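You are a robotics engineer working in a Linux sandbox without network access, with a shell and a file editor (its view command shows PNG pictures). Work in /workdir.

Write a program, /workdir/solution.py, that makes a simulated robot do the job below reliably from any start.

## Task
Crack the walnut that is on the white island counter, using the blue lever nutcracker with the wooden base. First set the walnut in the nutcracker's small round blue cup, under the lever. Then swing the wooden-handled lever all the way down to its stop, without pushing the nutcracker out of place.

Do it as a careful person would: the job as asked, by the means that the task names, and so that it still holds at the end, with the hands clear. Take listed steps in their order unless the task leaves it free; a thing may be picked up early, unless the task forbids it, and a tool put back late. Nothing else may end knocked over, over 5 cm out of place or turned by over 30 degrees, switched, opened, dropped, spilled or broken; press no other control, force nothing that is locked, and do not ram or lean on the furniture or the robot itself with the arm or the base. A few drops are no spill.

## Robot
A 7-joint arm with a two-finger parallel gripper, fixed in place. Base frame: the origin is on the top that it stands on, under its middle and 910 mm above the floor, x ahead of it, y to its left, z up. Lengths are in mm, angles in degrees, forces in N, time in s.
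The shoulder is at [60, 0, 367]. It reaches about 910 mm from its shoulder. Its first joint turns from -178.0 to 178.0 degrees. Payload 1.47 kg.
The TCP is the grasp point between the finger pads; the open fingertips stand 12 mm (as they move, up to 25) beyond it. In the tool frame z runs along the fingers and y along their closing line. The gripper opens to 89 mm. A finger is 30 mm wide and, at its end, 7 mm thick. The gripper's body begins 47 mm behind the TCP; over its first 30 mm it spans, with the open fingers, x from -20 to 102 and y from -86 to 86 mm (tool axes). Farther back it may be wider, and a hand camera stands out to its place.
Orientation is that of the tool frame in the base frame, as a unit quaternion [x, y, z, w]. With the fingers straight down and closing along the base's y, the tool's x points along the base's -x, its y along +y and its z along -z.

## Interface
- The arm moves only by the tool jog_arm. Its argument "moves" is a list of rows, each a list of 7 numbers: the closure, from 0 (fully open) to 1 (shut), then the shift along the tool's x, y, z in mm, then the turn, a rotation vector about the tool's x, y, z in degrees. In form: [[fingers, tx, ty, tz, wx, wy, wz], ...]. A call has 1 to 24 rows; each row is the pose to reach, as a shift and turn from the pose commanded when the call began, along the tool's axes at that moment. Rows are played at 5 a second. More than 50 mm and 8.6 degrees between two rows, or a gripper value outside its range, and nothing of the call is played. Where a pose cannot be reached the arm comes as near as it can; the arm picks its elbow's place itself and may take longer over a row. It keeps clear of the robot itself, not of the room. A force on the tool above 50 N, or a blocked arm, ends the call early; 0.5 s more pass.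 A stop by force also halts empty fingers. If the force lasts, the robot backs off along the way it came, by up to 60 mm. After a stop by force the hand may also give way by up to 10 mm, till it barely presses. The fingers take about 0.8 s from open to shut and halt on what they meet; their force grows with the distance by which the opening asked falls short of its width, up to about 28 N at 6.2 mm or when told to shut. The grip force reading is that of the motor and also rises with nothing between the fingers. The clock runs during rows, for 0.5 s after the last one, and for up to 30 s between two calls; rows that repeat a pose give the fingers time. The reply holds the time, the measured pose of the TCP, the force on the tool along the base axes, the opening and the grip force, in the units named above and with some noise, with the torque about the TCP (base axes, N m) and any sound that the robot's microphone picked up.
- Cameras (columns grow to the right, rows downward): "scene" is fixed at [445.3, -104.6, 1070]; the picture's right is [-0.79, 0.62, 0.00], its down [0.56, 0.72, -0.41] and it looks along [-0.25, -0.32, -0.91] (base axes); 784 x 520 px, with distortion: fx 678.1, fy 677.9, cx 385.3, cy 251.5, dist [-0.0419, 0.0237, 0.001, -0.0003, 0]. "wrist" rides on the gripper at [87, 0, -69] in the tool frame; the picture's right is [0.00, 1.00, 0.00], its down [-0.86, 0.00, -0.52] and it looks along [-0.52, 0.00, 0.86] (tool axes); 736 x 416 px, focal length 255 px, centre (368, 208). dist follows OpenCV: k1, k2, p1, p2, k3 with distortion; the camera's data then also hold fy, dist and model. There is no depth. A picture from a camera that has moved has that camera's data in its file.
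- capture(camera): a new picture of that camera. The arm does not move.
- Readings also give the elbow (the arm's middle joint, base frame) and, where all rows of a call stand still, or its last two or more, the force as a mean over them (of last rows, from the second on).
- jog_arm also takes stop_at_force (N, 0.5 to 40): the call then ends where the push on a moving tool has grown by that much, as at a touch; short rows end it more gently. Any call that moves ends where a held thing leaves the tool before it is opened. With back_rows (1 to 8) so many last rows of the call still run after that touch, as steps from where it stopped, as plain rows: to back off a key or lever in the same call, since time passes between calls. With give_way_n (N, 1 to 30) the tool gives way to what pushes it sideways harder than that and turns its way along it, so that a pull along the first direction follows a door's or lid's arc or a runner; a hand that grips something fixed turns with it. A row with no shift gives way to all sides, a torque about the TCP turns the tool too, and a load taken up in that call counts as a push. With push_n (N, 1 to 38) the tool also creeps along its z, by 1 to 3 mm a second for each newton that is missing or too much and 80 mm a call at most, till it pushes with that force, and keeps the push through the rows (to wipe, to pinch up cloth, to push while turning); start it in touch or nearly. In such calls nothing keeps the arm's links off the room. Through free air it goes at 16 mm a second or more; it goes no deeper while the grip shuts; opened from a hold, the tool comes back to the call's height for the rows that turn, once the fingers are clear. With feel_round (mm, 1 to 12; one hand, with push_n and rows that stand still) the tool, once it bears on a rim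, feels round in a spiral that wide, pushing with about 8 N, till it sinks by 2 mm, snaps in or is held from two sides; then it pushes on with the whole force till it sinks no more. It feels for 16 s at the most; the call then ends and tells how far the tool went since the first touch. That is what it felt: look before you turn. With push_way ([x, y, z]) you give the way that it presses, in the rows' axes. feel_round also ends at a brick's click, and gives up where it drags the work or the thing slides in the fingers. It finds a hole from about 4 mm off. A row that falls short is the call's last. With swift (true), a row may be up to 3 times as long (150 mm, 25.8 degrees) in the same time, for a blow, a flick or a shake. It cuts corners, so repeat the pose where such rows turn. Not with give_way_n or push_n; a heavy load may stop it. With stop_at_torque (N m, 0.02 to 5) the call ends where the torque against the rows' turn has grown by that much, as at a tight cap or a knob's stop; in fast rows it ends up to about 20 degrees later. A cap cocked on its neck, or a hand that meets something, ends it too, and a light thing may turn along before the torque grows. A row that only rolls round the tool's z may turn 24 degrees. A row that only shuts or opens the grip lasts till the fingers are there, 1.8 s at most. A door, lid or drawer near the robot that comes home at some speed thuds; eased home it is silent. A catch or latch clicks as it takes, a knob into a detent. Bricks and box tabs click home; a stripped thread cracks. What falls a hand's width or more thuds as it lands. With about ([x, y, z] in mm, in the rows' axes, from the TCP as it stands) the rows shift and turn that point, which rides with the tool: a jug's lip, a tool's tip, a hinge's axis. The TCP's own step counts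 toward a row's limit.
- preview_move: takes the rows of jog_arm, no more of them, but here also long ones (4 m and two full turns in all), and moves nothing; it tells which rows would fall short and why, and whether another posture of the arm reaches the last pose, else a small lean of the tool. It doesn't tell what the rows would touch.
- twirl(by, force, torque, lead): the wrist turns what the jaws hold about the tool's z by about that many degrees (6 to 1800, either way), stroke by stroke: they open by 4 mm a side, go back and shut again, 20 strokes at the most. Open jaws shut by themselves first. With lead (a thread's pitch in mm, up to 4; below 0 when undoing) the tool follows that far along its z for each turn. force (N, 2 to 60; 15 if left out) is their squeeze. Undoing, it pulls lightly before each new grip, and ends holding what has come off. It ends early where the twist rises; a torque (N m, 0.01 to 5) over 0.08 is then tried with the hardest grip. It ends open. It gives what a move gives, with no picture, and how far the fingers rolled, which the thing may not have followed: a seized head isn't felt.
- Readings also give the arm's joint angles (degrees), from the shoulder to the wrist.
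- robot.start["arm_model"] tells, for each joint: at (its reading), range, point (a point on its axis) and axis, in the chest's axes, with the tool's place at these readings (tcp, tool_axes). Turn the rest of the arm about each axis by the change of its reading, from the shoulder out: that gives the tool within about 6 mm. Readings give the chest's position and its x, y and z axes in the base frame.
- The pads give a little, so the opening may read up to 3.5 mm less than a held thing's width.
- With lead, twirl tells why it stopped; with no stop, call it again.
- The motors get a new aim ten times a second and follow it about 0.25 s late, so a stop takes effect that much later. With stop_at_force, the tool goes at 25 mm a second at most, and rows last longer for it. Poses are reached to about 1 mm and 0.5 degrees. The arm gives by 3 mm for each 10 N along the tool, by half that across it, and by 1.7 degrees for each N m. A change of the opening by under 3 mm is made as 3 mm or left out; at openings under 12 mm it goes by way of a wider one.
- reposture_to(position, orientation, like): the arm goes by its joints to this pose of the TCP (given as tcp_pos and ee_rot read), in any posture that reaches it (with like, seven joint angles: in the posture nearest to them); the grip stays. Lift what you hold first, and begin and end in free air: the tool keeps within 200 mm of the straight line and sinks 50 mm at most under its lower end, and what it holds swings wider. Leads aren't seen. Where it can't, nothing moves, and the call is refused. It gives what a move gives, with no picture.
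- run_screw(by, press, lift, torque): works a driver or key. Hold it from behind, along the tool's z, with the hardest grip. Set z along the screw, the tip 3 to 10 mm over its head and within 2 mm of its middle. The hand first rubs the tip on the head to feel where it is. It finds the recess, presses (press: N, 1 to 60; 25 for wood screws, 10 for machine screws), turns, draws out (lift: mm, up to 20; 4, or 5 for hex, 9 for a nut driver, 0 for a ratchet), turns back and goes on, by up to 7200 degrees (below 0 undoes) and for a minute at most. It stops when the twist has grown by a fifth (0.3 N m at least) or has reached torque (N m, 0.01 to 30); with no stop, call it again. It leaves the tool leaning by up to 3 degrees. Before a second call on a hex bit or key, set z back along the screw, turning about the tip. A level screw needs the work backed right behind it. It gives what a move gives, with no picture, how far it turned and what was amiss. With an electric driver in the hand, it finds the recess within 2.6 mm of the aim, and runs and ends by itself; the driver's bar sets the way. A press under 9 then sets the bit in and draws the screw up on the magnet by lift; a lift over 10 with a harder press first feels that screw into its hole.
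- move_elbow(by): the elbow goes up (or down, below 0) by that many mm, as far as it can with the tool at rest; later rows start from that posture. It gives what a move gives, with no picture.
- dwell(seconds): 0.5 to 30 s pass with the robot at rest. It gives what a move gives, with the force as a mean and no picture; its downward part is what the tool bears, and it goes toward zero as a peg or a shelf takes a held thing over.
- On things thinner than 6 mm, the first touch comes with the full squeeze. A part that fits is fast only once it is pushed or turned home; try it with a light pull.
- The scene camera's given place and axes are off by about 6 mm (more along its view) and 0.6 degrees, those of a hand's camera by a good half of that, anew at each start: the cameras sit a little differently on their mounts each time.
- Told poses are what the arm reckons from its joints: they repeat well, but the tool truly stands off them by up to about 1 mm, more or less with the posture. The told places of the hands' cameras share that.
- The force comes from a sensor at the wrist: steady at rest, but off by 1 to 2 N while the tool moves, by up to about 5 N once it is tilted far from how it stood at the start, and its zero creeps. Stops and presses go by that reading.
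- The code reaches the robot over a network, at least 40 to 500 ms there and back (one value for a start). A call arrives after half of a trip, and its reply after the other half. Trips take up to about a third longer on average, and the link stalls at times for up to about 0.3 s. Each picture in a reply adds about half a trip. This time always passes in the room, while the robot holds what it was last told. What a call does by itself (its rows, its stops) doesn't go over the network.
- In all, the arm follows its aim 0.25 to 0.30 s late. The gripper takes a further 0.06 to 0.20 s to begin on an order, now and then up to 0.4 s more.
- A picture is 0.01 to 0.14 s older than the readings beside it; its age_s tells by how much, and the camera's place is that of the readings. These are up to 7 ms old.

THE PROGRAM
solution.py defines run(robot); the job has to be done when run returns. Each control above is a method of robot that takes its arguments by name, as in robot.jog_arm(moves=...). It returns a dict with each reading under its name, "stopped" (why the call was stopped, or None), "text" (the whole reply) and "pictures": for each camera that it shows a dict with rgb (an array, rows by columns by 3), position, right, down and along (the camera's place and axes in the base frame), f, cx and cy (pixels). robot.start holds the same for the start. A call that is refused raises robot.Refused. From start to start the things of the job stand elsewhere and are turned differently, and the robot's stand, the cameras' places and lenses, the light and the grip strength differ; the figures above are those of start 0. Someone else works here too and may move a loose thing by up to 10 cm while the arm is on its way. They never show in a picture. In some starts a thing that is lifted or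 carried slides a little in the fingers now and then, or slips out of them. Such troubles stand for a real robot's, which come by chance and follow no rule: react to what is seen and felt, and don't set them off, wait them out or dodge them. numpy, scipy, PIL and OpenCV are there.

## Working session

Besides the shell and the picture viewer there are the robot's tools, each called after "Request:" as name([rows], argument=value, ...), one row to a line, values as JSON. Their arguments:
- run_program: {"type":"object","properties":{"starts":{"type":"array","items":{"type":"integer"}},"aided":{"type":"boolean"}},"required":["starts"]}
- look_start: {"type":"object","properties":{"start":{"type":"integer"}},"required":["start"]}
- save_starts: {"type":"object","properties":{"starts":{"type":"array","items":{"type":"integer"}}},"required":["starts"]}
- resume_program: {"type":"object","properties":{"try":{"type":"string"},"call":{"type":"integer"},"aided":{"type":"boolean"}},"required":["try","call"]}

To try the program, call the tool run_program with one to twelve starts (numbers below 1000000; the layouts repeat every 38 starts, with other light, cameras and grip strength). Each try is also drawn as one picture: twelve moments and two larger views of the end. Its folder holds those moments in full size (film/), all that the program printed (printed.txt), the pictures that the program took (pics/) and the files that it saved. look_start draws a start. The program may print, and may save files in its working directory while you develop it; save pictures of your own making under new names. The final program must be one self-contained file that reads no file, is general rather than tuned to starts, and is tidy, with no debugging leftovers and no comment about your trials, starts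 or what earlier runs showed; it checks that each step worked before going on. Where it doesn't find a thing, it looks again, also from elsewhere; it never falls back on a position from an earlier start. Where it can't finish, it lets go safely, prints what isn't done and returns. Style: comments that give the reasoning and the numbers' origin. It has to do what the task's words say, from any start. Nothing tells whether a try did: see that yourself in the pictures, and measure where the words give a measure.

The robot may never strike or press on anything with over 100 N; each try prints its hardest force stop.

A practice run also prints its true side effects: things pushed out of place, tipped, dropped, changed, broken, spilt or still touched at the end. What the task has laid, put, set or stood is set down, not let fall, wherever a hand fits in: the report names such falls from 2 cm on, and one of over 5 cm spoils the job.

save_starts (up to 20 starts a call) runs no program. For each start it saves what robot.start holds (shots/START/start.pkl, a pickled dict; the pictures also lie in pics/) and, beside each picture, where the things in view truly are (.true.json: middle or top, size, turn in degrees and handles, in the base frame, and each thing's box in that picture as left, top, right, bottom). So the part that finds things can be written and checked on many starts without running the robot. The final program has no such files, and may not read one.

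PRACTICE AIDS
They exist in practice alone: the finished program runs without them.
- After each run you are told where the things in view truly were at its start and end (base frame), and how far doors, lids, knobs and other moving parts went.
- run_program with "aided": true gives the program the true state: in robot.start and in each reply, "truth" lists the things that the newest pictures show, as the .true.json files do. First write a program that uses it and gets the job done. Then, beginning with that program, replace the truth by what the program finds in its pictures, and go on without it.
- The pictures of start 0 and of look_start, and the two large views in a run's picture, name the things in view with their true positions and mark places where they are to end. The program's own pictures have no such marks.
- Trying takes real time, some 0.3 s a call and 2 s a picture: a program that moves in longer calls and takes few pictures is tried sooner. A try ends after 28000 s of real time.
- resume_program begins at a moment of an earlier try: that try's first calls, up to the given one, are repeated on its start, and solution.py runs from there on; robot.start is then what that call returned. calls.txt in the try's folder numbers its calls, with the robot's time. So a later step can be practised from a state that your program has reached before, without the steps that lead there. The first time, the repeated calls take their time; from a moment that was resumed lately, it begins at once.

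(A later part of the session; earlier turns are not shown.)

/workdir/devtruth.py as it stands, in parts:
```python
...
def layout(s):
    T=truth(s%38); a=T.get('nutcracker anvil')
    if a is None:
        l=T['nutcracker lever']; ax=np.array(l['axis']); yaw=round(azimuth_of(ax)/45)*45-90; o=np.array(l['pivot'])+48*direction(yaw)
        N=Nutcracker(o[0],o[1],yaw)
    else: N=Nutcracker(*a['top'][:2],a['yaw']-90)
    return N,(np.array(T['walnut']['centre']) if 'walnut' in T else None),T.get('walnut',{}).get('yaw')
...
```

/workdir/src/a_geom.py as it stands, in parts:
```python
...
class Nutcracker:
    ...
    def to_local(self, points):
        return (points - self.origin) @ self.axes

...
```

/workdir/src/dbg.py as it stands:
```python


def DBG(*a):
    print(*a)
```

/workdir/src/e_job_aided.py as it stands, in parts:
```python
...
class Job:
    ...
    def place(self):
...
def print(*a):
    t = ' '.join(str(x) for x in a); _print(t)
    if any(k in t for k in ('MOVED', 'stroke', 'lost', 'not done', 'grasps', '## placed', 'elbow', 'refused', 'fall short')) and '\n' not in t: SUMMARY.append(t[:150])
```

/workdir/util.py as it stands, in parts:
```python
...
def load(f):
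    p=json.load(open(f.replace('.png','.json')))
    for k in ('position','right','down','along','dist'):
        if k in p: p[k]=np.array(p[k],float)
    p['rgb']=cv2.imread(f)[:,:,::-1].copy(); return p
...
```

```bash
cd /workdir; ls; cat mk.sh; wc -l src/*; cat src/a_geom.py
```

```text
base.py
devtruth.py
geo.py
mk.sh
pics
runs
shots
solution.py
src
srch.py
start0
t1.py
t2.py
t3.py
t4.py
t5.py
tab.py
util.py
#!/bin/bash
cd /workdir
if [ "$1" = aided ]; then cat src/a_geom.py src/dbg.py src/b_arm.py src/d_plan.py src/e_job_aided.py > solution.py
else cat src/a_geom.py src/dbg.py src/b_arm.py src/c_vision.py src/d_plan.py src/e_job.py > solution.py; fi
python3 -c "import solution"
  242 src/a_geom.py
   98 src/b_arm.py
   74 src/d_plan.py
    4 src/dbg.py
  132 src/e_job_aided.py
  550 total
import functools
import itertools

import cv2
import numpy as np
from scipy import ndimage
from scipy.optimize import least_squares
from scipy.spatial.transform import Rotation

UP = np.array([0.0, 0.0, 1.0])

# ---------------------------------------------------------------------------
# Sizes (mm, degrees, N)
# ---------------------------------------------------------------------------

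# The robot, from its data sheet; its stand measured in pictures.
SHOULDER = np.array([60.0, 0.0, 367.0])
UPPER_ARM, FOREARM = 298.0, 351.0
WRIST_BACK = 247.0              # TCP to the last bending joint, along the tool
WRIST_OFFSET = 76.0             # ... and across it, on the shoulder's side
FULL_OPENING = 88.8
STAND_PLATE = ((-136, -131, 68), (136, 230, 101))   # overhangs a round foot
STAND_FOOT_RADIUS = 116.0

# The walnut is 38 x 33 x 30 and rests on its flattest side.
NUT_HALF_HEIGHT = 15.0
NUT_RADIUS = 17.0

# The nutcracker, measured in side and top views.  Its frame has the origin on
# the counter under the cup, x along the board away from the hinge, z up.
BOARD = ((-75, -55, 0), (210, 55, 24))
CUP_RADIUS, CUP_FLOOR, CUP_RIM = 29.0, 32.0, 38.0
HINGE = np.array([-48.0, 0.0, 82.0])
LEVER_REST, LEVER_STOP = 50.0, -5.0     # slope of the lever: sprung up / on its stop
HANDLE_FROM, HANDLE_TO, HANDLE_RADIUS = 160.0, 266.0, 12.0

# Where the walnut's middle sits in the hand (tool frame): 8 mm inside the pads'
# tip and lower edge, so that the leaning fingers clear the counter and the rim.
GRIP = np.array([-7.0, 0.0, 15.5])
PICK_OPENING = 52.0             # 7 mm to spare on each side of the walnut's length


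class Unfinished(Exception):
    """The job cannot be carried on; the message says what is not done."""


# ---------------------------------------------------------------------------
# Poses.  A pose is the array [x, y, z of the TCP, heading, lean, roll].  Headings
# are not wrapped, so a path between two poses also says which way the hand turns.
# ---------------------------------------------------------------------------

def direction(azimuth):
    a = np.radians(azimuth)
    return np.array([np.cos(a), np.sin(a), 0.0])


def azimuth_of(v):
    return np.degrees(np.arctan2(v[1], v[0]))


def wrap(angle):
    return (angle + 180.0) % 360.0 - 180.0


def turn(rotvec):
    return Rotation.from_rotvec(rotvec, degrees=True).as_matrix()


def attitude(heading, lean=0.0, roll=0.0):
    """Tool axes with the camera towards `heading`.  A positive lean swings the
    fingers towards the heading too, which brings the camera on top."""
    ahead, t = direction(heading), np.radians(lean)
    x = ahead * np.cos(t) + UP * np.sin(t)
    z = ahead * np.sin(t) - UP * np.cos(t)
    return np.column_stack([x, np.cross(z, x), z]) @ turn([0, 0, roll])


def axes_of(pose):
    return attitude(*pose[3:])


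def holding(point, heading, lean, roll=0.0, grip=GRIP):
    """The pose that puts the hand's point `grip` at `point`."""
    return np.array([*(point - attitude(heading, lean, roll) @ grip), heading, lean, roll])


def shifted(pose, by):
    return pose + np.concatenate([by, np.zeros(3)])


def backed_off(pose, by):
    return shifted(pose, -by * axes_of(pose)[:, 2])


def bearing(point):
    """The azimuth of a point about the arm's first joint."""
    return azimuth_of(point[:3] - SHOULDER)


def around_robot(azimuth, radius, height, turned=0.0, lean=0.0):
    """A pose whose camera faces away from the robot, or `turned` from there."""
    return np.array([*(SHOULDER * [1, 1, 0] + radius * direction(azimuth) + height * UP),
                     azimuth + turned, lean, 0.0])


def sample_path(poses, step, angle):
    """Poses along a path, at most `step` mm and `angle` degrees apart."""
    path = []
    for a, b in zip(poses, poses[1:]):
        heading, lean, roll = np.abs(b - a)[3:]
        n = np.ceil(max(np.linalg.norm((b - a)[:3]) / step, np.hypot(heading + roll, lean) / angle, 1))
        path += [a + (b - a) * t for t in np.arange(1, n + 1) / n]
    return path


# ---------------------------------------------------------------------------
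# Shapes, for keeping the hand clear of things
# ---------------------------------------------------------------------------

def to_box(points, low, high):
    d = np.maximum(np.array(low) - points, points - np.array(high))
    return np.linalg.norm(np.maximum(d, 0), axis=-1) + np.minimum(d.max(-1), 0)


def to_cylinder(points, a, b, radius):
    length = np.linalg.norm(b - a)
    axis = (b - a) / length
    t = (points - a) @ axis
    radial = np.linalg.norm(points - a - t[..., None] * axis, axis=-1) - radius
    axial = np.abs(t - length / 2) - length / 2
    return (np.hypot(np.maximum(radial, 0), np.maximum(axial, 0))
            + np.minimum(np.maximum(radial, axial), 0))


def bar_points(a, b, half_a, half_b=None, step=8.0):
    """Surface points of a bar from a to b whose section is a rectangle in x, y."""
    a, b, half_a = np.array(a, float), np.array(b, float), np.array(half_a, float)
    half_b = half_a if half_b is None else np.array(half_b, float)
    points = []
    for t in np.linspace(0, 1, int(np.linalg.norm(b - a) / step) + 2):
        hx, hy = half_a + t * (half_b - half_a)
        x, y = np.meshgrid(np.linspace(-hx, hx, int(2 * hx / step) + 2),
                           np.linspace(-hy, hy, int(2 * hy / step) + 2))
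        keep = (np.abs(x) == hx) | (np.abs(y) == hy) | (t == 0)
        points.append(np.column_stack([x[keep], y[keep], 0 * x[keep]]) + a + t * (b - a))
    return np.vstack(points)


def fingertip(opening):
    """How far the tips stand beyond the TCP: they ride on 55 mm links, 12 mm when open."""
    return np.sqrt(55.0 ** 2 - (opening / 2 - 8.7) ** 2) - 30.0


def hand_points(opening):
    """The hand's surface in the tool frame, from its outline in pictures."""
    tip, half = fingertip(opening), opening / 2
    elbow_y = np.interp(opening, [0, 36, 89], [46, 62, 81])
    elbow_z = np.interp(opening, [0, 36, 89], [-38, -46, -70])
    parts = [bar_points((0, 0, -47), (0, 0, -155), (22, 52), (38, 46), 12),      # body
             bar_points((0, 0, -155), (0, 0, -200), (38, 38), step=12),          # flange
             bar_points((-45, 0, -85), (-45, 0, -125), (13, 17)),                # box on the back
             bar_points((80, 0, -92), (35, 0, -122), (5, 5)),                    # camera stalk
             bar_points((98, 0, -67), (99, 0, -94), (4, 14), (12, 14)),          # camera
             bar_points((86, 0, -73), (86, 0, -98), (12, 14))]
    for s in (1, -1):
        parts += [bar_points((0, s * (half + 3.5), tip), (0, s * (half + 3.5), tip - 41), (15, 3.5)),
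                  bar_points((0, s * (half + 10.5), tip - 10), (0, s * (half + 10.5), tip - 41), (9, 3.5)),
                  bar_points((0, s * (half + 11), tip - 41), (0, s * 22, -50), (15, 6)),
                  bar_points((0, s * (half + 12), tip - 44), (0, s * elbow_y, elbow_z), (10, 6), (7, 6)),
                  bar_points((0, s * elbow_y, elbow_z), (0, s * 45, -85), (7, 6))]
    return np.vstack(parts)


def elbow_over(wrist):
    """The highest place of the elbow for this place of the wrist."""
    span = np.linalg.norm(SHOULDER - wrist)
    bend = np.arccos(np.clip((FOREARM ** 2 + span ** 2 - UPPER_ARM ** 2) / (2 * FOREARM * span), -1, 1))
    toward = (SHOULDER - wrist) / span
    outward = direction(bearing(wrist))
    above = outward * toward[2] - UP * (toward @ outward)
    return wrist + FOREARM * (toward * np.cos(bend) + above * np.sin(bend))


def wrist_joint(pose):
    """The last bending joint: it is set off from the tool's axis towards the elbow."""
    z = axes_of(pose)[:, 2]
    end = pose[:3] - z * WRIST_BACK
    offset = elbow_over(end + 40 * (UP - direction(bearing(end)))) - end
    offset -= z * (offset @ z)
    return end + offset / max(np.linalg.norm(offset), 1.0) * WRIST_OFFSET


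def wrist_balls(pose):
    """Middles of balls of 55 mm that cover the wrist and the forearm's near half."""
    z, joint = axes_of(pose)[:, 2], wrist_joint(pose)
    forearm = elbow_over(joint) - joint
    return np.array([pose[:3] - z * 215, pose[:3] - z * WRIST_BACK] + [joint + t * forearm for t in (0, 0.2, 0.4)])


class Nutcracker:
    """Where the nutcracker stands: its cup's x, y and the board's azimuth."""

    def __init__(self, x, y, yaw):
        self.place = np.array([x, y, yaw], float)
        self.origin, self.yaw = np.array([x, y, 0.0]), yaw
        self.axes = turn([0, 0, yaw])
        self.facing = bearing(self.origin) + wrap(yaw + 180 - bearing(self.origin))     # heading into the cup

    def to_base(self, local):
        return np.asarray(local, float) @ self.axes.T + self.origin

    def to_local(self, points):
        return (points - self.origin) @ self.axes

    @staticmethod
    def on_lever(along, above=0.0, slope=LEVER_REST):
        """A point of the lever, in the nutcracker's frame."""
        c, s = np.cos(np.radians(slope)), np.sin(np.radians(slope))
        return HINGE + np.array([along * c - above * s, 0.0, along * s + above * c])

    def distance(self, points):
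        """From the nutcracker with its lever up.  Heights over board and cup count
        fourfold: they are known far better than where the nutcracker stands."""
        q, lever, side = self.to_local(points), self.on_lever, np.array([0.0, 27.0, 0.0])
        tall = np.array([1.0, 1.0, 4.0])
        return np.min([to_box(q * tall, BOARD[0] * tall, BOARD[1] * tall),
                       to_cylinder(q * tall, 0 * UP, CUP_RIM * tall * UP, CUP_RADIUS),
                       to_box(q, (-64, -16, 24), (-33, 16, 82)),                 # post
                       to_box(q, (-53, -45, 24), (-28, 45, 40)),                 # ribs and bolts
                       to_cylinder(q, HINGE - side, HINGE + side, 19),           # hinge
                       to_cylinder(q, lever(48), lever(48, -20), 16),            # ram
                       to_cylinder(q, HINGE, lever(HANDLE_FROM), 8),
                       to_cylinder(q, lever(HANDLE_FROM), lever(HANDLE_TO), HANDLE_RADIUS)], axis=0)


def to_robot(points):
    """Distance from the robot's stand, base flange and column."""
    axis = SHOULDER * [1, 1, 0]
    return np.min([to_box(points, *STAND_PLATE),
                   to_cylinder(points, 0 * UP, 70 * UP, STAND_FOOT_RADIUS),
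                   to_cylinder(points, axis + 100 * UP, axis + 115 * UP, 64),
                   to_cylinder(points, axis + 100 * UP, SHOULDER + 60 * UP, 52)], axis=0)
```

```bash
cd /workdir; cat src/dbg.py src/b_arm.py src/d_plan.py
```

```text
def DBG(*a):
    print(*a)


# ---------------------------------------------------------------------------
# The arm
# ---------------------------------------------------------------------------

class Arm:
    """Moves the tool along paths given in the base frame."""

    MAX_ROWS = 24

    def __init__(self, robot):
        self.robot, self.reply = robot, robot.start
        self.opening = FULL_OPENING
        self.frame = self.measured()        # position and axes that the next rows count from
        position, axes = self.frame
        self.pose = np.array([*position, bearing(position) + wrap(azimuth_of(axes[:, 0]) - bearing(position)), 0, 0])

    def measured(self):
        return np.array(self.reply["tcp_pos"], float), Rotation.from_quat(self.reply["ee_rot"]).as_matrix()

    def lag(self):
        """How far the TCP stands off its aim; this carries over to nearby poses."""
        return self.measured()[0] - self.frame[0]

    def width(self):
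        return self.reply["gripper_width"]

    def rows(self, poses):
        position, axes = self.frame
        closure = float(np.clip(1 - self.opening / FULL_OPENING, 0, 1))
        return [[closure, *(axes.T @ (pose[:3] - position)).tolist(),
                 *Rotation.from_matrix(axes.T @ axes_of(pose)).as_rotvec(degrees=True).tolist()] for pose in poses]

    def can_follow(self, poses):
        """Whether joints and self-collision allow this path from where the arm is."""
        path = sample_path([self.pose, *poses], 40, 12)
        keep = np.unique(np.linspace(len(path) - 1, 0, self.MAX_ROWS).round().astype(int))
        try:
            answer = self.robot.preview_move(moves=self.rows([path[i] for i in keep]))
        except self.robot.Refused as e:
            DBG('   refused', e)
            return False
        DBG('   preview', answer["text"][:130])
        return "fall short" not in answer["text"]

    def follow(self, poses, step=35.0, angle=7.0, loaded=False, **options):
        """Go through the poses; False if the move was stopped or fell short.
        `loaded` says that the tool pushes on something and so lags its aim."""
        path = sample_path([self.pose, *poses], step, angle)
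        for i in range(0, len(path), self.MAX_ROWS):
            part = path[i:i + self.MAX_ROWS]
            self.reply = self.robot.jog_arm(moves=self.rows(part), **options)
            position, axes = self.measured()
            DBG('   at', position.round(1), (position - part[-1][:3]).round(1), part[-1][3:].round(), [round(j) for j in self.reply['joint angles']], 'E', round(self.reply['elbow'][2] - elbow_over(wrist_joint(part[-1]))[2]), self.reply['ft_force'], self.width(), (self.reply['stopped'] or '')[:70], self.reply.get('heard', ''))

            def apart(pose):        # a degree weighs as 2 mm; free moves end within 2 mm and 0.5 degrees
                return (np.linalg.norm(pose[:3] - position)
                        + 2 * np.degrees(Rotation.from_matrix(axes.T @ axes_of(pose)).magnitude()))

            if self.reply["stopped"] or (apart(part[-1]) > 7 and not loaded):
                self.pose = np.array([*position, *min([self.pose, *part], key=apart)[3:]])
                self.frame = position, axes
                return False
            self.pose, self.frame = part[-1], (part[-1][:3], axes_of(part[-1]))
        return True

    def cruise(self, poses):
        """A long move through free air.  Left to itself the arm lets its elbow sink
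        sideways, where it could meet tall things, so it is raised after each stretch."""
        path = sample_path([self.pose, *poses], 35, 7)
        for i in range(0, len(path), 6):
            if not self.follow(path[i:i + 6], step=40, angle=8):
                return False
            sag = elbow_over(wrist_joint(self.pose))[2] - self.reply["elbow"][2]
            if sag > 40:
                self.reply = self.robot.move_elbow(by=sag)
                DBG('   elbow', round(sag), self.lag().round(1), self.reply['joint angles'], self.reply['elbow'], self.reply['stopped'], self.reply['clock'])
        return True

    def set_opening(self, opening):
        self.opening = opening
        self.reply = self.robot.jog_arm(moves=self.rows([self.pose] * 4))
        DBG('   grip', opening, self.width(), self.reply['ft_force'])

    def reposture(self, pose):
        """Go to a high, upright pose by the joints: elbow up, wrist joints mid-range."""
        like = [bearing(pose), -15, 0, 110, 0, 70, 0]
        try:
            self.reply = self.robot.reposture_to(position=pose[:3].tolist(), like=like,
                                                 orientation=Rotation.from_matrix(axes_of(pose)).as_quat().tolist())
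        except self.robot.Refused as e:
            DBG('   refused', e)
            return False
        self.frame = self.measured()
        self.pose = np.array([*self.frame[0], *pose[3:]])
        DBG('   repost', self.pose, self.reply['joint angles'])
        return not self.reply["stopped"]


# ---------------------------------------------------------------------------
# Planning
#
# The cup lies under the raised lever, so the hand has to come in leaning far over
# with its camera on top.  That takes the last joint close to one of its two ends.
# `side` (+1 or -1) says which: the hand turns that way from the arm's own heading
# to pick the walnut, and keeps to that side from then on.
# ---------------------------------------------------------------------------

AMPLE = 20.0        # a gap that covers the errors of the cameras and of the shapes above
LEAN = 55.0         # of a grasp; near the placing lean, so the walnut arrives lying flat


class Room:
    """Everything that the hand has to keep clear of."""

    def __init__(self, cracker, clutter):
        self.cracker, self.clutter = cracker, clutter

    def distance(self, points):
        """Other things count as half as far away: their shapes are only roughly known."""
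        return np.min([to_robot(points), self.cracker.distance(points), self.clutter(points) / 2], axis=0)

    def clearance(self, poses, hand):
        """The least gap that hand and wrist leave at any of the poses.  The counter's
        height is known exactly, so 4 mm above it are as good as 20 beside a thing."""
        points = np.vstack([hand @ axes_of(pose).T + pose[:3] for pose in poses])
        balls = np.vstack([wrist_balls(pose) for pose in poses])
        return min(self.distance(points).min(), 5 * points[:, 2].min(), balls[:, 2].min() - 55,
                   (np.min([to_robot(balls), self.cracker.distance(balls), self.clutter(balls)]) - 55))


def grasps(room, nut):
    """Poses that can take the walnut, best first: room round the hand counts most, then a
    lean near LEAN, then a heading across the arm, where its wrist has the most play."""
    hand, ranked = hand_points(PICK_OPENING)[::2], []
    for lean in (LEAN, 60, 65, 45, 35, 20):
        for turned in (side * t for side in (1, -1) for t in range(50, 200, 5)):
            pose = holding(nut, bearing(nut) + turned, lean)
            gap = room.clearance([pose], hand)
            if gap > 0:
                gap = min(gap, room.clearance([backed_off(pose, d) for d in (25, 55, 100)], hand))
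                ranked.append((min(gap, AMPLE) - abs(lean - LEAN) / 8 - abs(abs(turned) - 80) / 40, gap, pose))
    ranked.sort(key=lambda entry: -entry[0])
    DBG('grasps', [(float(round(s, 1)), float(round(g, 1)), round(p[3] - bearing(nut)), round(p[4])) for s, g, p in ranked[:6]])
    return [pose for _, gap, pose in ranked if gap > 0]


def routes(room, start, goal, side, hand, keep_low):
    """Clear ways from start to goal, shortest first: straight, or by one or two poses in
    between.  With keep_low, height counts as length: a walnut that slips must not fall far."""
    middle = bearing((start + goal) / 2)
    stops = [start, goal] + [around_robot(middle + a, r, z, side * 80, lean) for a in (-30, -15, 0, 15, 30)
                             for r in (240, 290, 340) for z, lean in ((65, LEAN), (130, LEAN), (200, 35), (370, 0))]
    ends = [room.clearance([pose], hand) for pose in (start, goal)]

    @functools.cache
    def is_clear(i, j):
        needed = min([0.75 * AMPLE] + [ends[k] - 2 for k in (i, j) if k < 2])
        return room.clearance(sample_path([stops[i], stops[j]], 20, 8), hand) >= needed

    @functools.cache
    def length(i, j):
        leg = stops[j] - stops[i]
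        return np.linalg.norm(leg[:3]) + np.linalg.norm(leg[3:]) + (5 * stops[j][2] if keep_low else 0)

    hubs = range(2, len(stops))
    ways = [(0, 1)] + [(0, i, 1) for i in hubs] + [(0, i, j, 1) for i in hubs for j in hubs if i != j]
    for way in sorted(ways, key=lambda w: sum(map(length, w, w[1:]))):
        if is_clear(*way[:2]) and is_clear(*way[-2:]) and all(map(is_clear, way, way[1:])):
            DBG('  route', [stops[i].round().tolist() for i in way])
            yield [stops[i] for i in way[1:]]
```

```bash
cd /workdir; cat src/e_job_aided.py; cat util.py devtruth.py
```

```text
CL = [(471,-170,36,90),(415,-269,36,36),(500,-290,36,36),(111,-221,52,126),(74,-156,12,110),(-100,-306,125,150),(300,-569,70,222)]
def known_clutter(N):
    def f(P):
        q=N.to_local(P)
        return np.min([to_cylinder(q,np.array([u,v,0.]),np.array([u,v,h*1.]),r) for u,v,r,h in CL],0)
    return f


class Job:
    def __init__(self, robot):
        self.robot, self.arm = robot, Arm(robot)
        self.T = {}; self.log = []
        self.note(robot.start, 'start')

    def note(self, r, tag):
        for t in r['truth']: self.T[t['name']] = t
        seen = {t['name'] for t in r['truth']}
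        w = self.T.get('walnut', {}); a = self.T.get('nutcracker anvil', {})
        print('##', tag, self.arm.reply['clock'], 'W', w.get('centre'), w.get('yaw'), w.get('tilt'), 'walnut' in seen, 'A', a.get('top'), a.get('yaw'), 'lever', self.T.get('nutcracker lever', {}).get('now'))
        self.log.append(dict(tag=tag, truth=r['truth'], T=dict(self.T), tcp=self.arm.reply['tcp_pos'], rot=self.arm.reply['ee_rot'], width=self.arm.width()))
        import json; json.dump(self.log, open('log.json', 'w'))

    def look(self, tag, camera='wrist'):
        self.note(self.robot.capture(camera=camera), tag)

    def nut(self):
        return np.array(self.T['walnut']['centre'])

    def nutcracker(self):
        if 'nutcracker anvil' in self.T:
            a = self.T['nutcracker anvil']; return Nutcracker(*a['top'][:2], a['yaw'] - 90)
        l = self.T['nutcracker lever']; yaw = azimuth_of(l['axis']) - 90; o = np.array(l['pivot']) + 48 * direction(yaw)
        return Nutcracker(o[0], o[1], yaw)

    def travel(self, goal, carrying=False, then=()):
        hand = hand_points(self.arm.width())[::2]
        for way in itertools.islice(routes(self.room, self.arm.pose, goal, self.side, hand, carrying), 8):
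            if self.arm.can_follow([*way, *then]):
                return self.arm.cruise(way)
        return False

    def survey(self):
        arm = self.arm
        al = bearing(self.nutcracker().origin) if any('nutcracker' in k for k in self.T) else bearing(arm.pose)
        arm.reposture(around_robot(bearing(arm.pose), 400, 420))
        arm.follow([around_robot(al - 35, 370, 370, lean=15)]); self.look('survey0'); self.look('scene', 'scene')
        arm.follow([around_robot(al + 35, 370, 370, lean=15)]); self.look('survey1')
        arm.follow([around_robot(al, 300, 370)]); self.look('survey2')
        N = self.nutcracker()
        self.room = Room(N, known_clutter(N))

    def pick(self):
        arm = self.arm
        arm.set_opening(PICK_OPENING)
        for _ in range(4):
            nut = self.nut()
            for grasp in grasps(self.room, nut)[:15]:
                self.side = np.sign(grasp[3] - bearing(nut))
                if self.travel(backed_off(grasp, 100), then=[grasp]):
                    break
            else:
                raise Unfinished('no grasp')
            self.look('look100')
            if np.linalg.norm(self.nut() - nut) > 8: print('MOVED', nut, self.nut()); continue
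            arm.follow([backed_off(grasp, 35)], step=20); self.look('look40')
            if np.linalg.norm(self.nut() - nut) > 8: print('MOVED late', nut, self.nut()); arm.follow([backed_off(grasp, 100)]); continue
            arm.follow([shifted(grasp, -arm.lag())], step=10, stop_at_force=5)
            arm.set_opening(15); self.look('grip')
            arm.follow([shifted(backed_off(grasp, 45), 5 * UP)], step=15); self.look('lifted')
            return 25 < arm.width() < 42

    def place(self):
        arm, N, side = self.arm, self.room.cracker, self.side
        def at(back, z): return holding(N.origin + back * direction(N.yaw + side * 14) + z * UP, N.facing + side * 14, 68, side * 15)
        if not self.travel(at(130, 62), True, then=[at(0, 62), at(0, 47)]): self.look('lost'); return False
        self.look('gate130')
        if not arm.follow([at(60, 62)], step=20): self.look('lost'); return False
        self.look('gate60')
        if not arm.follow([at(0, 62)], step=10, stop_at_force=5): self.look('lost'); return False
        arm.follow([shifted(at(0, 44), -arm.lag())], step=2, stop_at_force=4); self.look('down')
        print('touch', (arm.pose[:3] + axes_of(arm.pose) @ GRIP)[2])
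        arm.follow([shifted(arm.pose, 1.5 * UP)])
        arm.set_opening(arm.width() + 9)
        self.look('open')
        arm.follow([shifted(arm.pose, 8 * UP)], step=4)
        arm.follow([at(70, 64)], step=15); self.look('placed')
        arm.follow([at(130, 64)])
        return True

    def crack(self):
        arm, N = self.arm, self.room.cracker
        def on_handle(slope, above=0.0):
            return holding(N.to_base(N.on_lever(235, HANDLE_RADIUS + above, slope)), N.facing, -0.6 * max(slope, 0), -90 * self.side, 25 * UP)
        arm.set_opening(0)
        if not self.travel(on_handle(LEVER_REST, 40), then=[on_handle(25), on_handle(-8)]): raise Unfinished('no way to lever')
        self.look('over')
        for stroke in range(3):
            arm.follow([on_handle(s) for s in np.arange(LEVER_REST + 2, 7, -4)], loaded=True, step=20)
            slope = 8
            while arm.reply['ft_force'][2] < 34 and slope > LEVER_STOP - 1.5:
                slope -= min(3, (39 - arm.reply['ft_force'][2]) / 11, slope - LEVER_STOP + 1.5)
                if not arm.follow([on_handle(slope)] * 2, step=2.5, loaded=True): break
            reached = np.degrees(np.arcsin((arm.measured()[0][2] - 25 - HANDLE_RADIUS - HINGE[2]) / 235))
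            print('stroke', stroke, slope, reached, arm.reply['ft_force']); self.note(arm.reply, 'pressed')
            arm.follow([on_handle(s) for s in np.arange(slope + 3, LEVER_REST + 3, 4)] + [on_handle(LEVER_REST, 40)], loaded=True, step=20)
            self.note(arm.reply, 'up')
            if reached < LEVER_STOP + 1: break
        self.travel(holding(N.to_base([150, self.side * 80, 230]), N.facing + self.side * 35, 20))
        self.look('after')


def run(robot):
    job = Job(robot)
    try:
        job.survey()
        for attempt in range(3):
            if job.pick() and job.place():
                break
            job.arm.follow([shifted(job.arm.pose, 20 * UP)])
            job.arm.set_opening(PICK_OPENING)
            job.travel(around_robot(bearing(job.arm.pose), 300, 370, job.side * 60)); job.arm.follow([around_robot(bearing(job.arm.pose), 300, 370)]); job.look('again')
        job.crack()
    except Unfinished as e:
        print('not done', e)
    print('\n' * 3 + '\n'.join(SUMMARY))
SUMMARY = []
_print = print
def print(*a):
    t = ' '.join(str(x) for x in a); _print(t)
    if any(k in t for k in ('MOVED', 'stroke', 'lost', 'not done', 'grasps', '## placed', 'elbow', 'refused', 'fall short')) and '\n' not in t: SUMMARY.append(t[:150])
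import json,cv2,numpy as np,pickle,glob
UP=np.array([0,0,1.])
def load(f):
    p=json.load(open(f.replace('.png','.json')))
    for k in ('position','right','down','along','dist'):
        if k in p: p[k]=np.array(p[k],float)
    p['rgb']=cv2.imread(f)[:,:,::-1].copy(); return p
def proj(p,X):
    X=np.asarray(X,float); d=X-p['position']
    z=d@p['along']; x=d@p['right']/z; y=d@p['down']/z
    if 'dist' in p:
        k1,k2,p1,p2,k3=p['dist']; r=x*x+y*y; g=1+k1*r+k2*r*r+k3*r**3
        x,y=x*g+2*p1*x*y+p2*(r+2*x*x),y*g+p1*(r+2*y*y)+2*p2*x*y
    return np.stack([p['f']*x+p['cx'],p.get('fy',p['f'])*y+p['cy']],-1)
def rect(p,o,a,b,ar,br,s=4,grid=10):
    A=np.arange(ar[0],ar[1],1/s);B=np.arange(br[1],br[0],-1/s)
    X=o+A[None,:,None]*a+B[:,None,None]*b
    uv=proj(p,X).astype(np.float32)
    im=cv2.remap(p['rgb'],uv[...,0],uv[...,1],cv2.INTER_CUBIC)[:,:,::-1]
    im=((im/255.)**0.7*255).astype(np.uint8).copy()
    ov=im.copy()
    for x in range(int(np.ceil(ar[0]/grid))*grid,ar[1],grid):
        c=int((x-ar[0])*s); cv2.line(ov,(c,0),(c,im.shape[0]),(0,0,255) if x%(5*grid)==0 else (0,200,0),1)
        if x%(2*grid)==0: cv2.putText(im,str(x),(c+2,12),0,0.4,(0,0,200),1);cv2.putText(ov,str(x),(c+2,12),0,0.4,(0,0,200),1)
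    for y in range(int(np.ceil(br[0]/grid))*grid,br[1],grid):
        c=int((br[1]-y)*s); cv2.line(ov,(0,c),(im.shape[1],c),(0,0,255) if y%(5*grid)==0 else (0,200,0),1)
        if y%(2*grid)==0: cv2.putText(im,str(y),(2,c-2),0,0.4,(0,0,200),1);cv2.putText(ov,str(y),(2,c-2),0,0.4,(0,0,200),1)
    return cv2.addWeighted(im,0.65,ov,0.35,0)
import json,pickle,numpy as np
exec(open('src/a_geom.py').read())
def truth(s):
    T={}
    for c in ('scene','wrist'):
        for x in json.load(open(f'shots/{s}/pics/000_{c}.true.json'))['things']: T[x['name']]=x
    return T
def layout(s):
    T=truth(s%38); a=T.get('nutcracker anvil')
    if a is None:
        l=T['nutcracker lever']; ax=np.array(l['axis']); yaw=round(azimuth_of(ax)/45)*45-90; o=np.array(l['pivot'])+48*direction(yaw)
        N=Nutcracker(o[0],o[1],yaw)
    else: N=Nutcracker(*a['top'][:2],a['yaw']-90)
    return N,(np.array(T['walnut']['centre']) if 'walnut' in T else None),T.get('walnut',{}).get('yaw')
CL=[(471,-170,36,90),(415,-269,36,36),(500,-290,36,36),(111,-221,52,126),(74,-156,12,110),(-100,-306,125,150),(300,-569,70,222)]
def known_clutter(N):
    def f(P):
        q=N.to_local(P)
        return np.min([to_cylinder(q,np.array([u,v,0.]),np.array([u,v,h*1.]),r) for u,v,r,h in CL],0)
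    return f
```

```bash
cd /workdir; ls runs runs/014_start17 runs/014_start17/pics; python3 -c "
from devtruth import *
for s in range(38):
    N,w,y=layout(s); print(s,N.place.round(),None if w is None else (w.round(), N.to_local(w).round()),y)
"
```

```text
runs:
002_start1
004_start0
005_start0
006_start16
007_start0
008_start0
009_start16
010_start0
010_start1
010_start10
010_start16
010_start2
010_start4
011_start0
011_start4
012_start0
012_start4
013_start0
013_start10
013_start17
014_start15
014_start16
014_start17
014_start5

runs/014_start17:
calls.txt
film
film.png
log.json
pics
printed.txt
solution.py

runs/014_start17/pics:
000_scene.json
000_scene.png
000_wrist.json
000_wrist.png
003_wrist.json
003_wrist.png
004_scene.json
004_scene.png
006_wrist.json
006_wrist.png
009_wrist.json
009_wrist.png
018_wrist.json
018_wrist.png
020_wrist.json
020_wrist.png
025_wrist.json
025_wrist.png
027_wrist.json
027_wrist.png
031_wrist.json
031_wrist.png
033_wrist.json
033_wrist.png
036_wrist.json
036_wrist.png
045_wrist.json
045_wrist.png
053_wrist.json
053_wrist.png
055_wrist.json
055_wrist.png
059_wrist.json
059_wrist.png
061_wrist.json
061_wrist.png
067_wrist.json
067_wrist.png
069_wrist.json
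069_wrist.png
073_wrist.json
073_wrist.png
077_wrist.json
077_wrist.png
080_wrist.json
080_wrist.png
094_wrist.json
094_wrist.png
122_wrist.json
122_wrist.png
0 [ 446. -403. -225.] (array([ 141., -199.,   15.]), array([360.,  71.,  15.])) -3.0
1 [ 446. -403. -225.] (array([ 212., -308.,   15.]), array([233.,  98.,  15.])) 178.0
2 [ 446. -403. -225.] (array([ 120., -211.,   15.]), array([366.,  95.,  15.])) -93.0
3 [ 446. -403. -225.] (array([  93., -196.,   15.]), array([396., 103.,  15.])) -85.0
4 [  30. -600.   90.] (array([  77., -159.,   15.]), array([441., -47.,  15.])) -134.0
5 [ 446. -403. -225.] (array([ 248., -212.,   15.]), array([275.,   5.,  15.])) 33.0
6 [ 481. -438. -225.] (array([ 155., -276.,   15.]), array([345., 116.,  15.])) 43.0
7 [ 445. -403. -225.] (array([ 163., -277.,   15.]), array([288., 110.,  15.])) -18.0
8 [ 445. -403. -225.] (array([ 143., -298.,   15.]), array([288., 139.,  15.])) -54.0
9 [ 481. -438. -225.] (array([ 240., -293.,   15.]), array([273.,  68.,  15.])) -163.0
10 [ 446. -403. -225.] (array([175.,  -4.,  15.]), array([474., -91.,  15.])) -100.0
11 [ 446. -403. -225.] (array([228., -69.,  15.]), array([390., -82.,  15.])) -117.0
12 [ 446. -403. -225.] (array([168., -10.,  15.]), array([474., -81.,  15.])) -34.0
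13 [ 481. -438. -225.] (array([ 337., -171.,   15.]), array([291., -87.,  15.])) 178.0
14 [  30. -600.   90.] (array([  86., -158.,   15.]), array([442., -56.,  15.])) 41.0
15 [ 446. -403. -225.] (array([ 236., -377.,   15.]), array([167., 130.,  15.])) 66.0
16 [ 446. -403. -225.] (array([160., -21.,  15.]), array([472., -68.,  15.])) -79.0
17 [ 445. -403. -225.] (array([ 258., -125.,   15.]), array([329., -64.,  15.])) -164.0
18 [ 445. -403. -225.] (array([ 187., -110.,   15.]), array([390., -25.,  15.])) -24.0
19 [ 481. -438. -225.] (array([ 313., -183.,   15.]), array([299., -62.,  15.])) -35.0
20 [ 481. -438. -225.] (array([165., -42.,  15.]), array([503., -57.,  15.])) 93.0
21 [  30. -650.   90.] (array([  46., -193.,   15.]), array([457., -16.,  15.])) -104.0
22 [  30. -600.   90.] (array([  27., -187.,   15.]), array([413.,   3.,  15.])) 38.0
23 [ 481. -438. -225.] (array([ 284., -114.,   15.]), array([368., -90.,  15.])) -80.0
24 [ 446. -403. -225.] (array([  86., -190.,   15.]), array([405., 104.,  15.])) -15.0
25 [ 481. -438. -225.] (array([159., -59.,  15.]), array([496., -40.,  15.])) -164.0
26 [ 446. -403. -225.] (array([ 233., -112.,   15.]), array([356., -55.,  15.])) -113.0
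27 [ 481. -438. -225.] (array([ 203., -367.,   15.]), array([247., 146.,  15.])) -33.0
28 [ 445. -403. -225.] (array([ 104., -243.,   15.]), array([354., 128.,  15.])) -88.0
29 [ 481. -438. -225.] (array([ 201., -247.,   15.]), array([333.,  63.,  15.])) -156.0
30 [ 481. -438. -225.] (array([ 304., -117.,   15.]), array([ 352., -102.,   15.])) -104.0
31 [ 446. -403. -225.] (array([ 286., -148.,   15.]), array([293., -67.,  15.])) -122.0
32 [ 481. -438. -225.] (array([  93., -170.,   15.]), array([464.,  85.,  15.])) -145.0
33 [ 446. -403. -225.] (array([165., -24.,  15.]), array([467., -69.,  15.])) 171.0
34 [ 446. -403. -225.] (array([  61., -191.,   15.]), array([422., 122.,  15.])) 111.0
35 [ 481. -438. -225.] (array([ 180., -193.,   15.]), array([386.,  40.,  15.])) -1.0
36 [ 446. -403. -225.] (array([ 229., -378.,   15.]), array([171., 136.,  15.])) 153.0
37 [ 446. -403. -225.] (array([ 180., -323.,   15.]), array([245., 132.,  15.])) 133.0
```

View /workdir/start0/pics/000_scene.png

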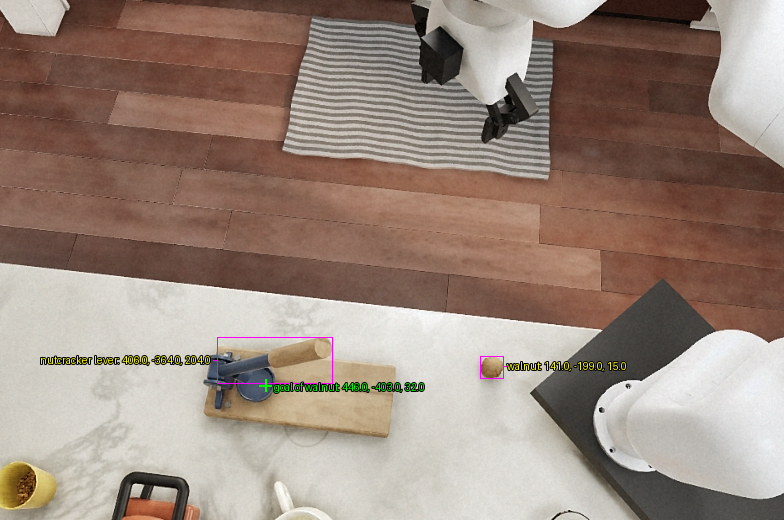

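```bash
cd /workdir; cat > sheet.py <<'EOF'
import sys,glob,json,cv2,numpy as np
def items(run):
    log=json.load(open(run+'/log.json'))
    pics=sorted(glob.glob(run+'/pics/*.png'))
    pics=[p for p in pics if not p.split('/')[-1].startswith('000')]
    L=[l for l in log if l['tag'] not in ('start','pressed','up')]
    return list(zip(L,pics))
if __name__=='__main__':
    run=sys.argv[1]; tags=sys.argv[2].split(',') if len(sys.argv)>2 else None
    ims=[]
    for l,p in items(run):
        if tags and l['tag'] not in tags: continue
        im=cv2.resize(cv2.imread(p),(736,416)); cv2.putText(im,l['tag']+' '+p.split('/')[-1],(5,20),0,0.6,(0,255,255),2); ims.append(im)
    while len(ims)%2: ims.append(ims[0]*0)
    cv2.imwrite('/tmp/sheet.png',np.vstack([np.hstack(ims[i:i+2]) for i in range(0,len(ims),2)]))
EOF
python3 sheet.py runs/014_start5 survey0,survey1,survey2,scene,look100,look40; cat runs/014_start5/pics/003_wrist.json; cat runs/014_start5/pics/004_scene.json
```

```text
{"position": [127.1, -430.0, 458.3], "right": [-0.9889, -0.1487, 0.0012], "down": [-0.1425, 0.9497, 0.2789], "along": [-0.0427, 0.2757, -0.9603], "f": 255.3, "cx": 368.0, "cy": 208.0, "age_s": 0.035}{"position": [451.1, -193.6, 1057.2], "right": [-0.5973, 0.802, 0.0], "down": [0.7464, 0.5559, -0.3658], "along": [-0.2933, -0.2185, -0.9307], "f": 678.1, "cx": 385.3, "cy": 251.5, "fy": 677.9, "dist": [-0.0419, 0.0237, 0.001, -0.0003, 0], "model": "radial", "age_s": 0.053}
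```

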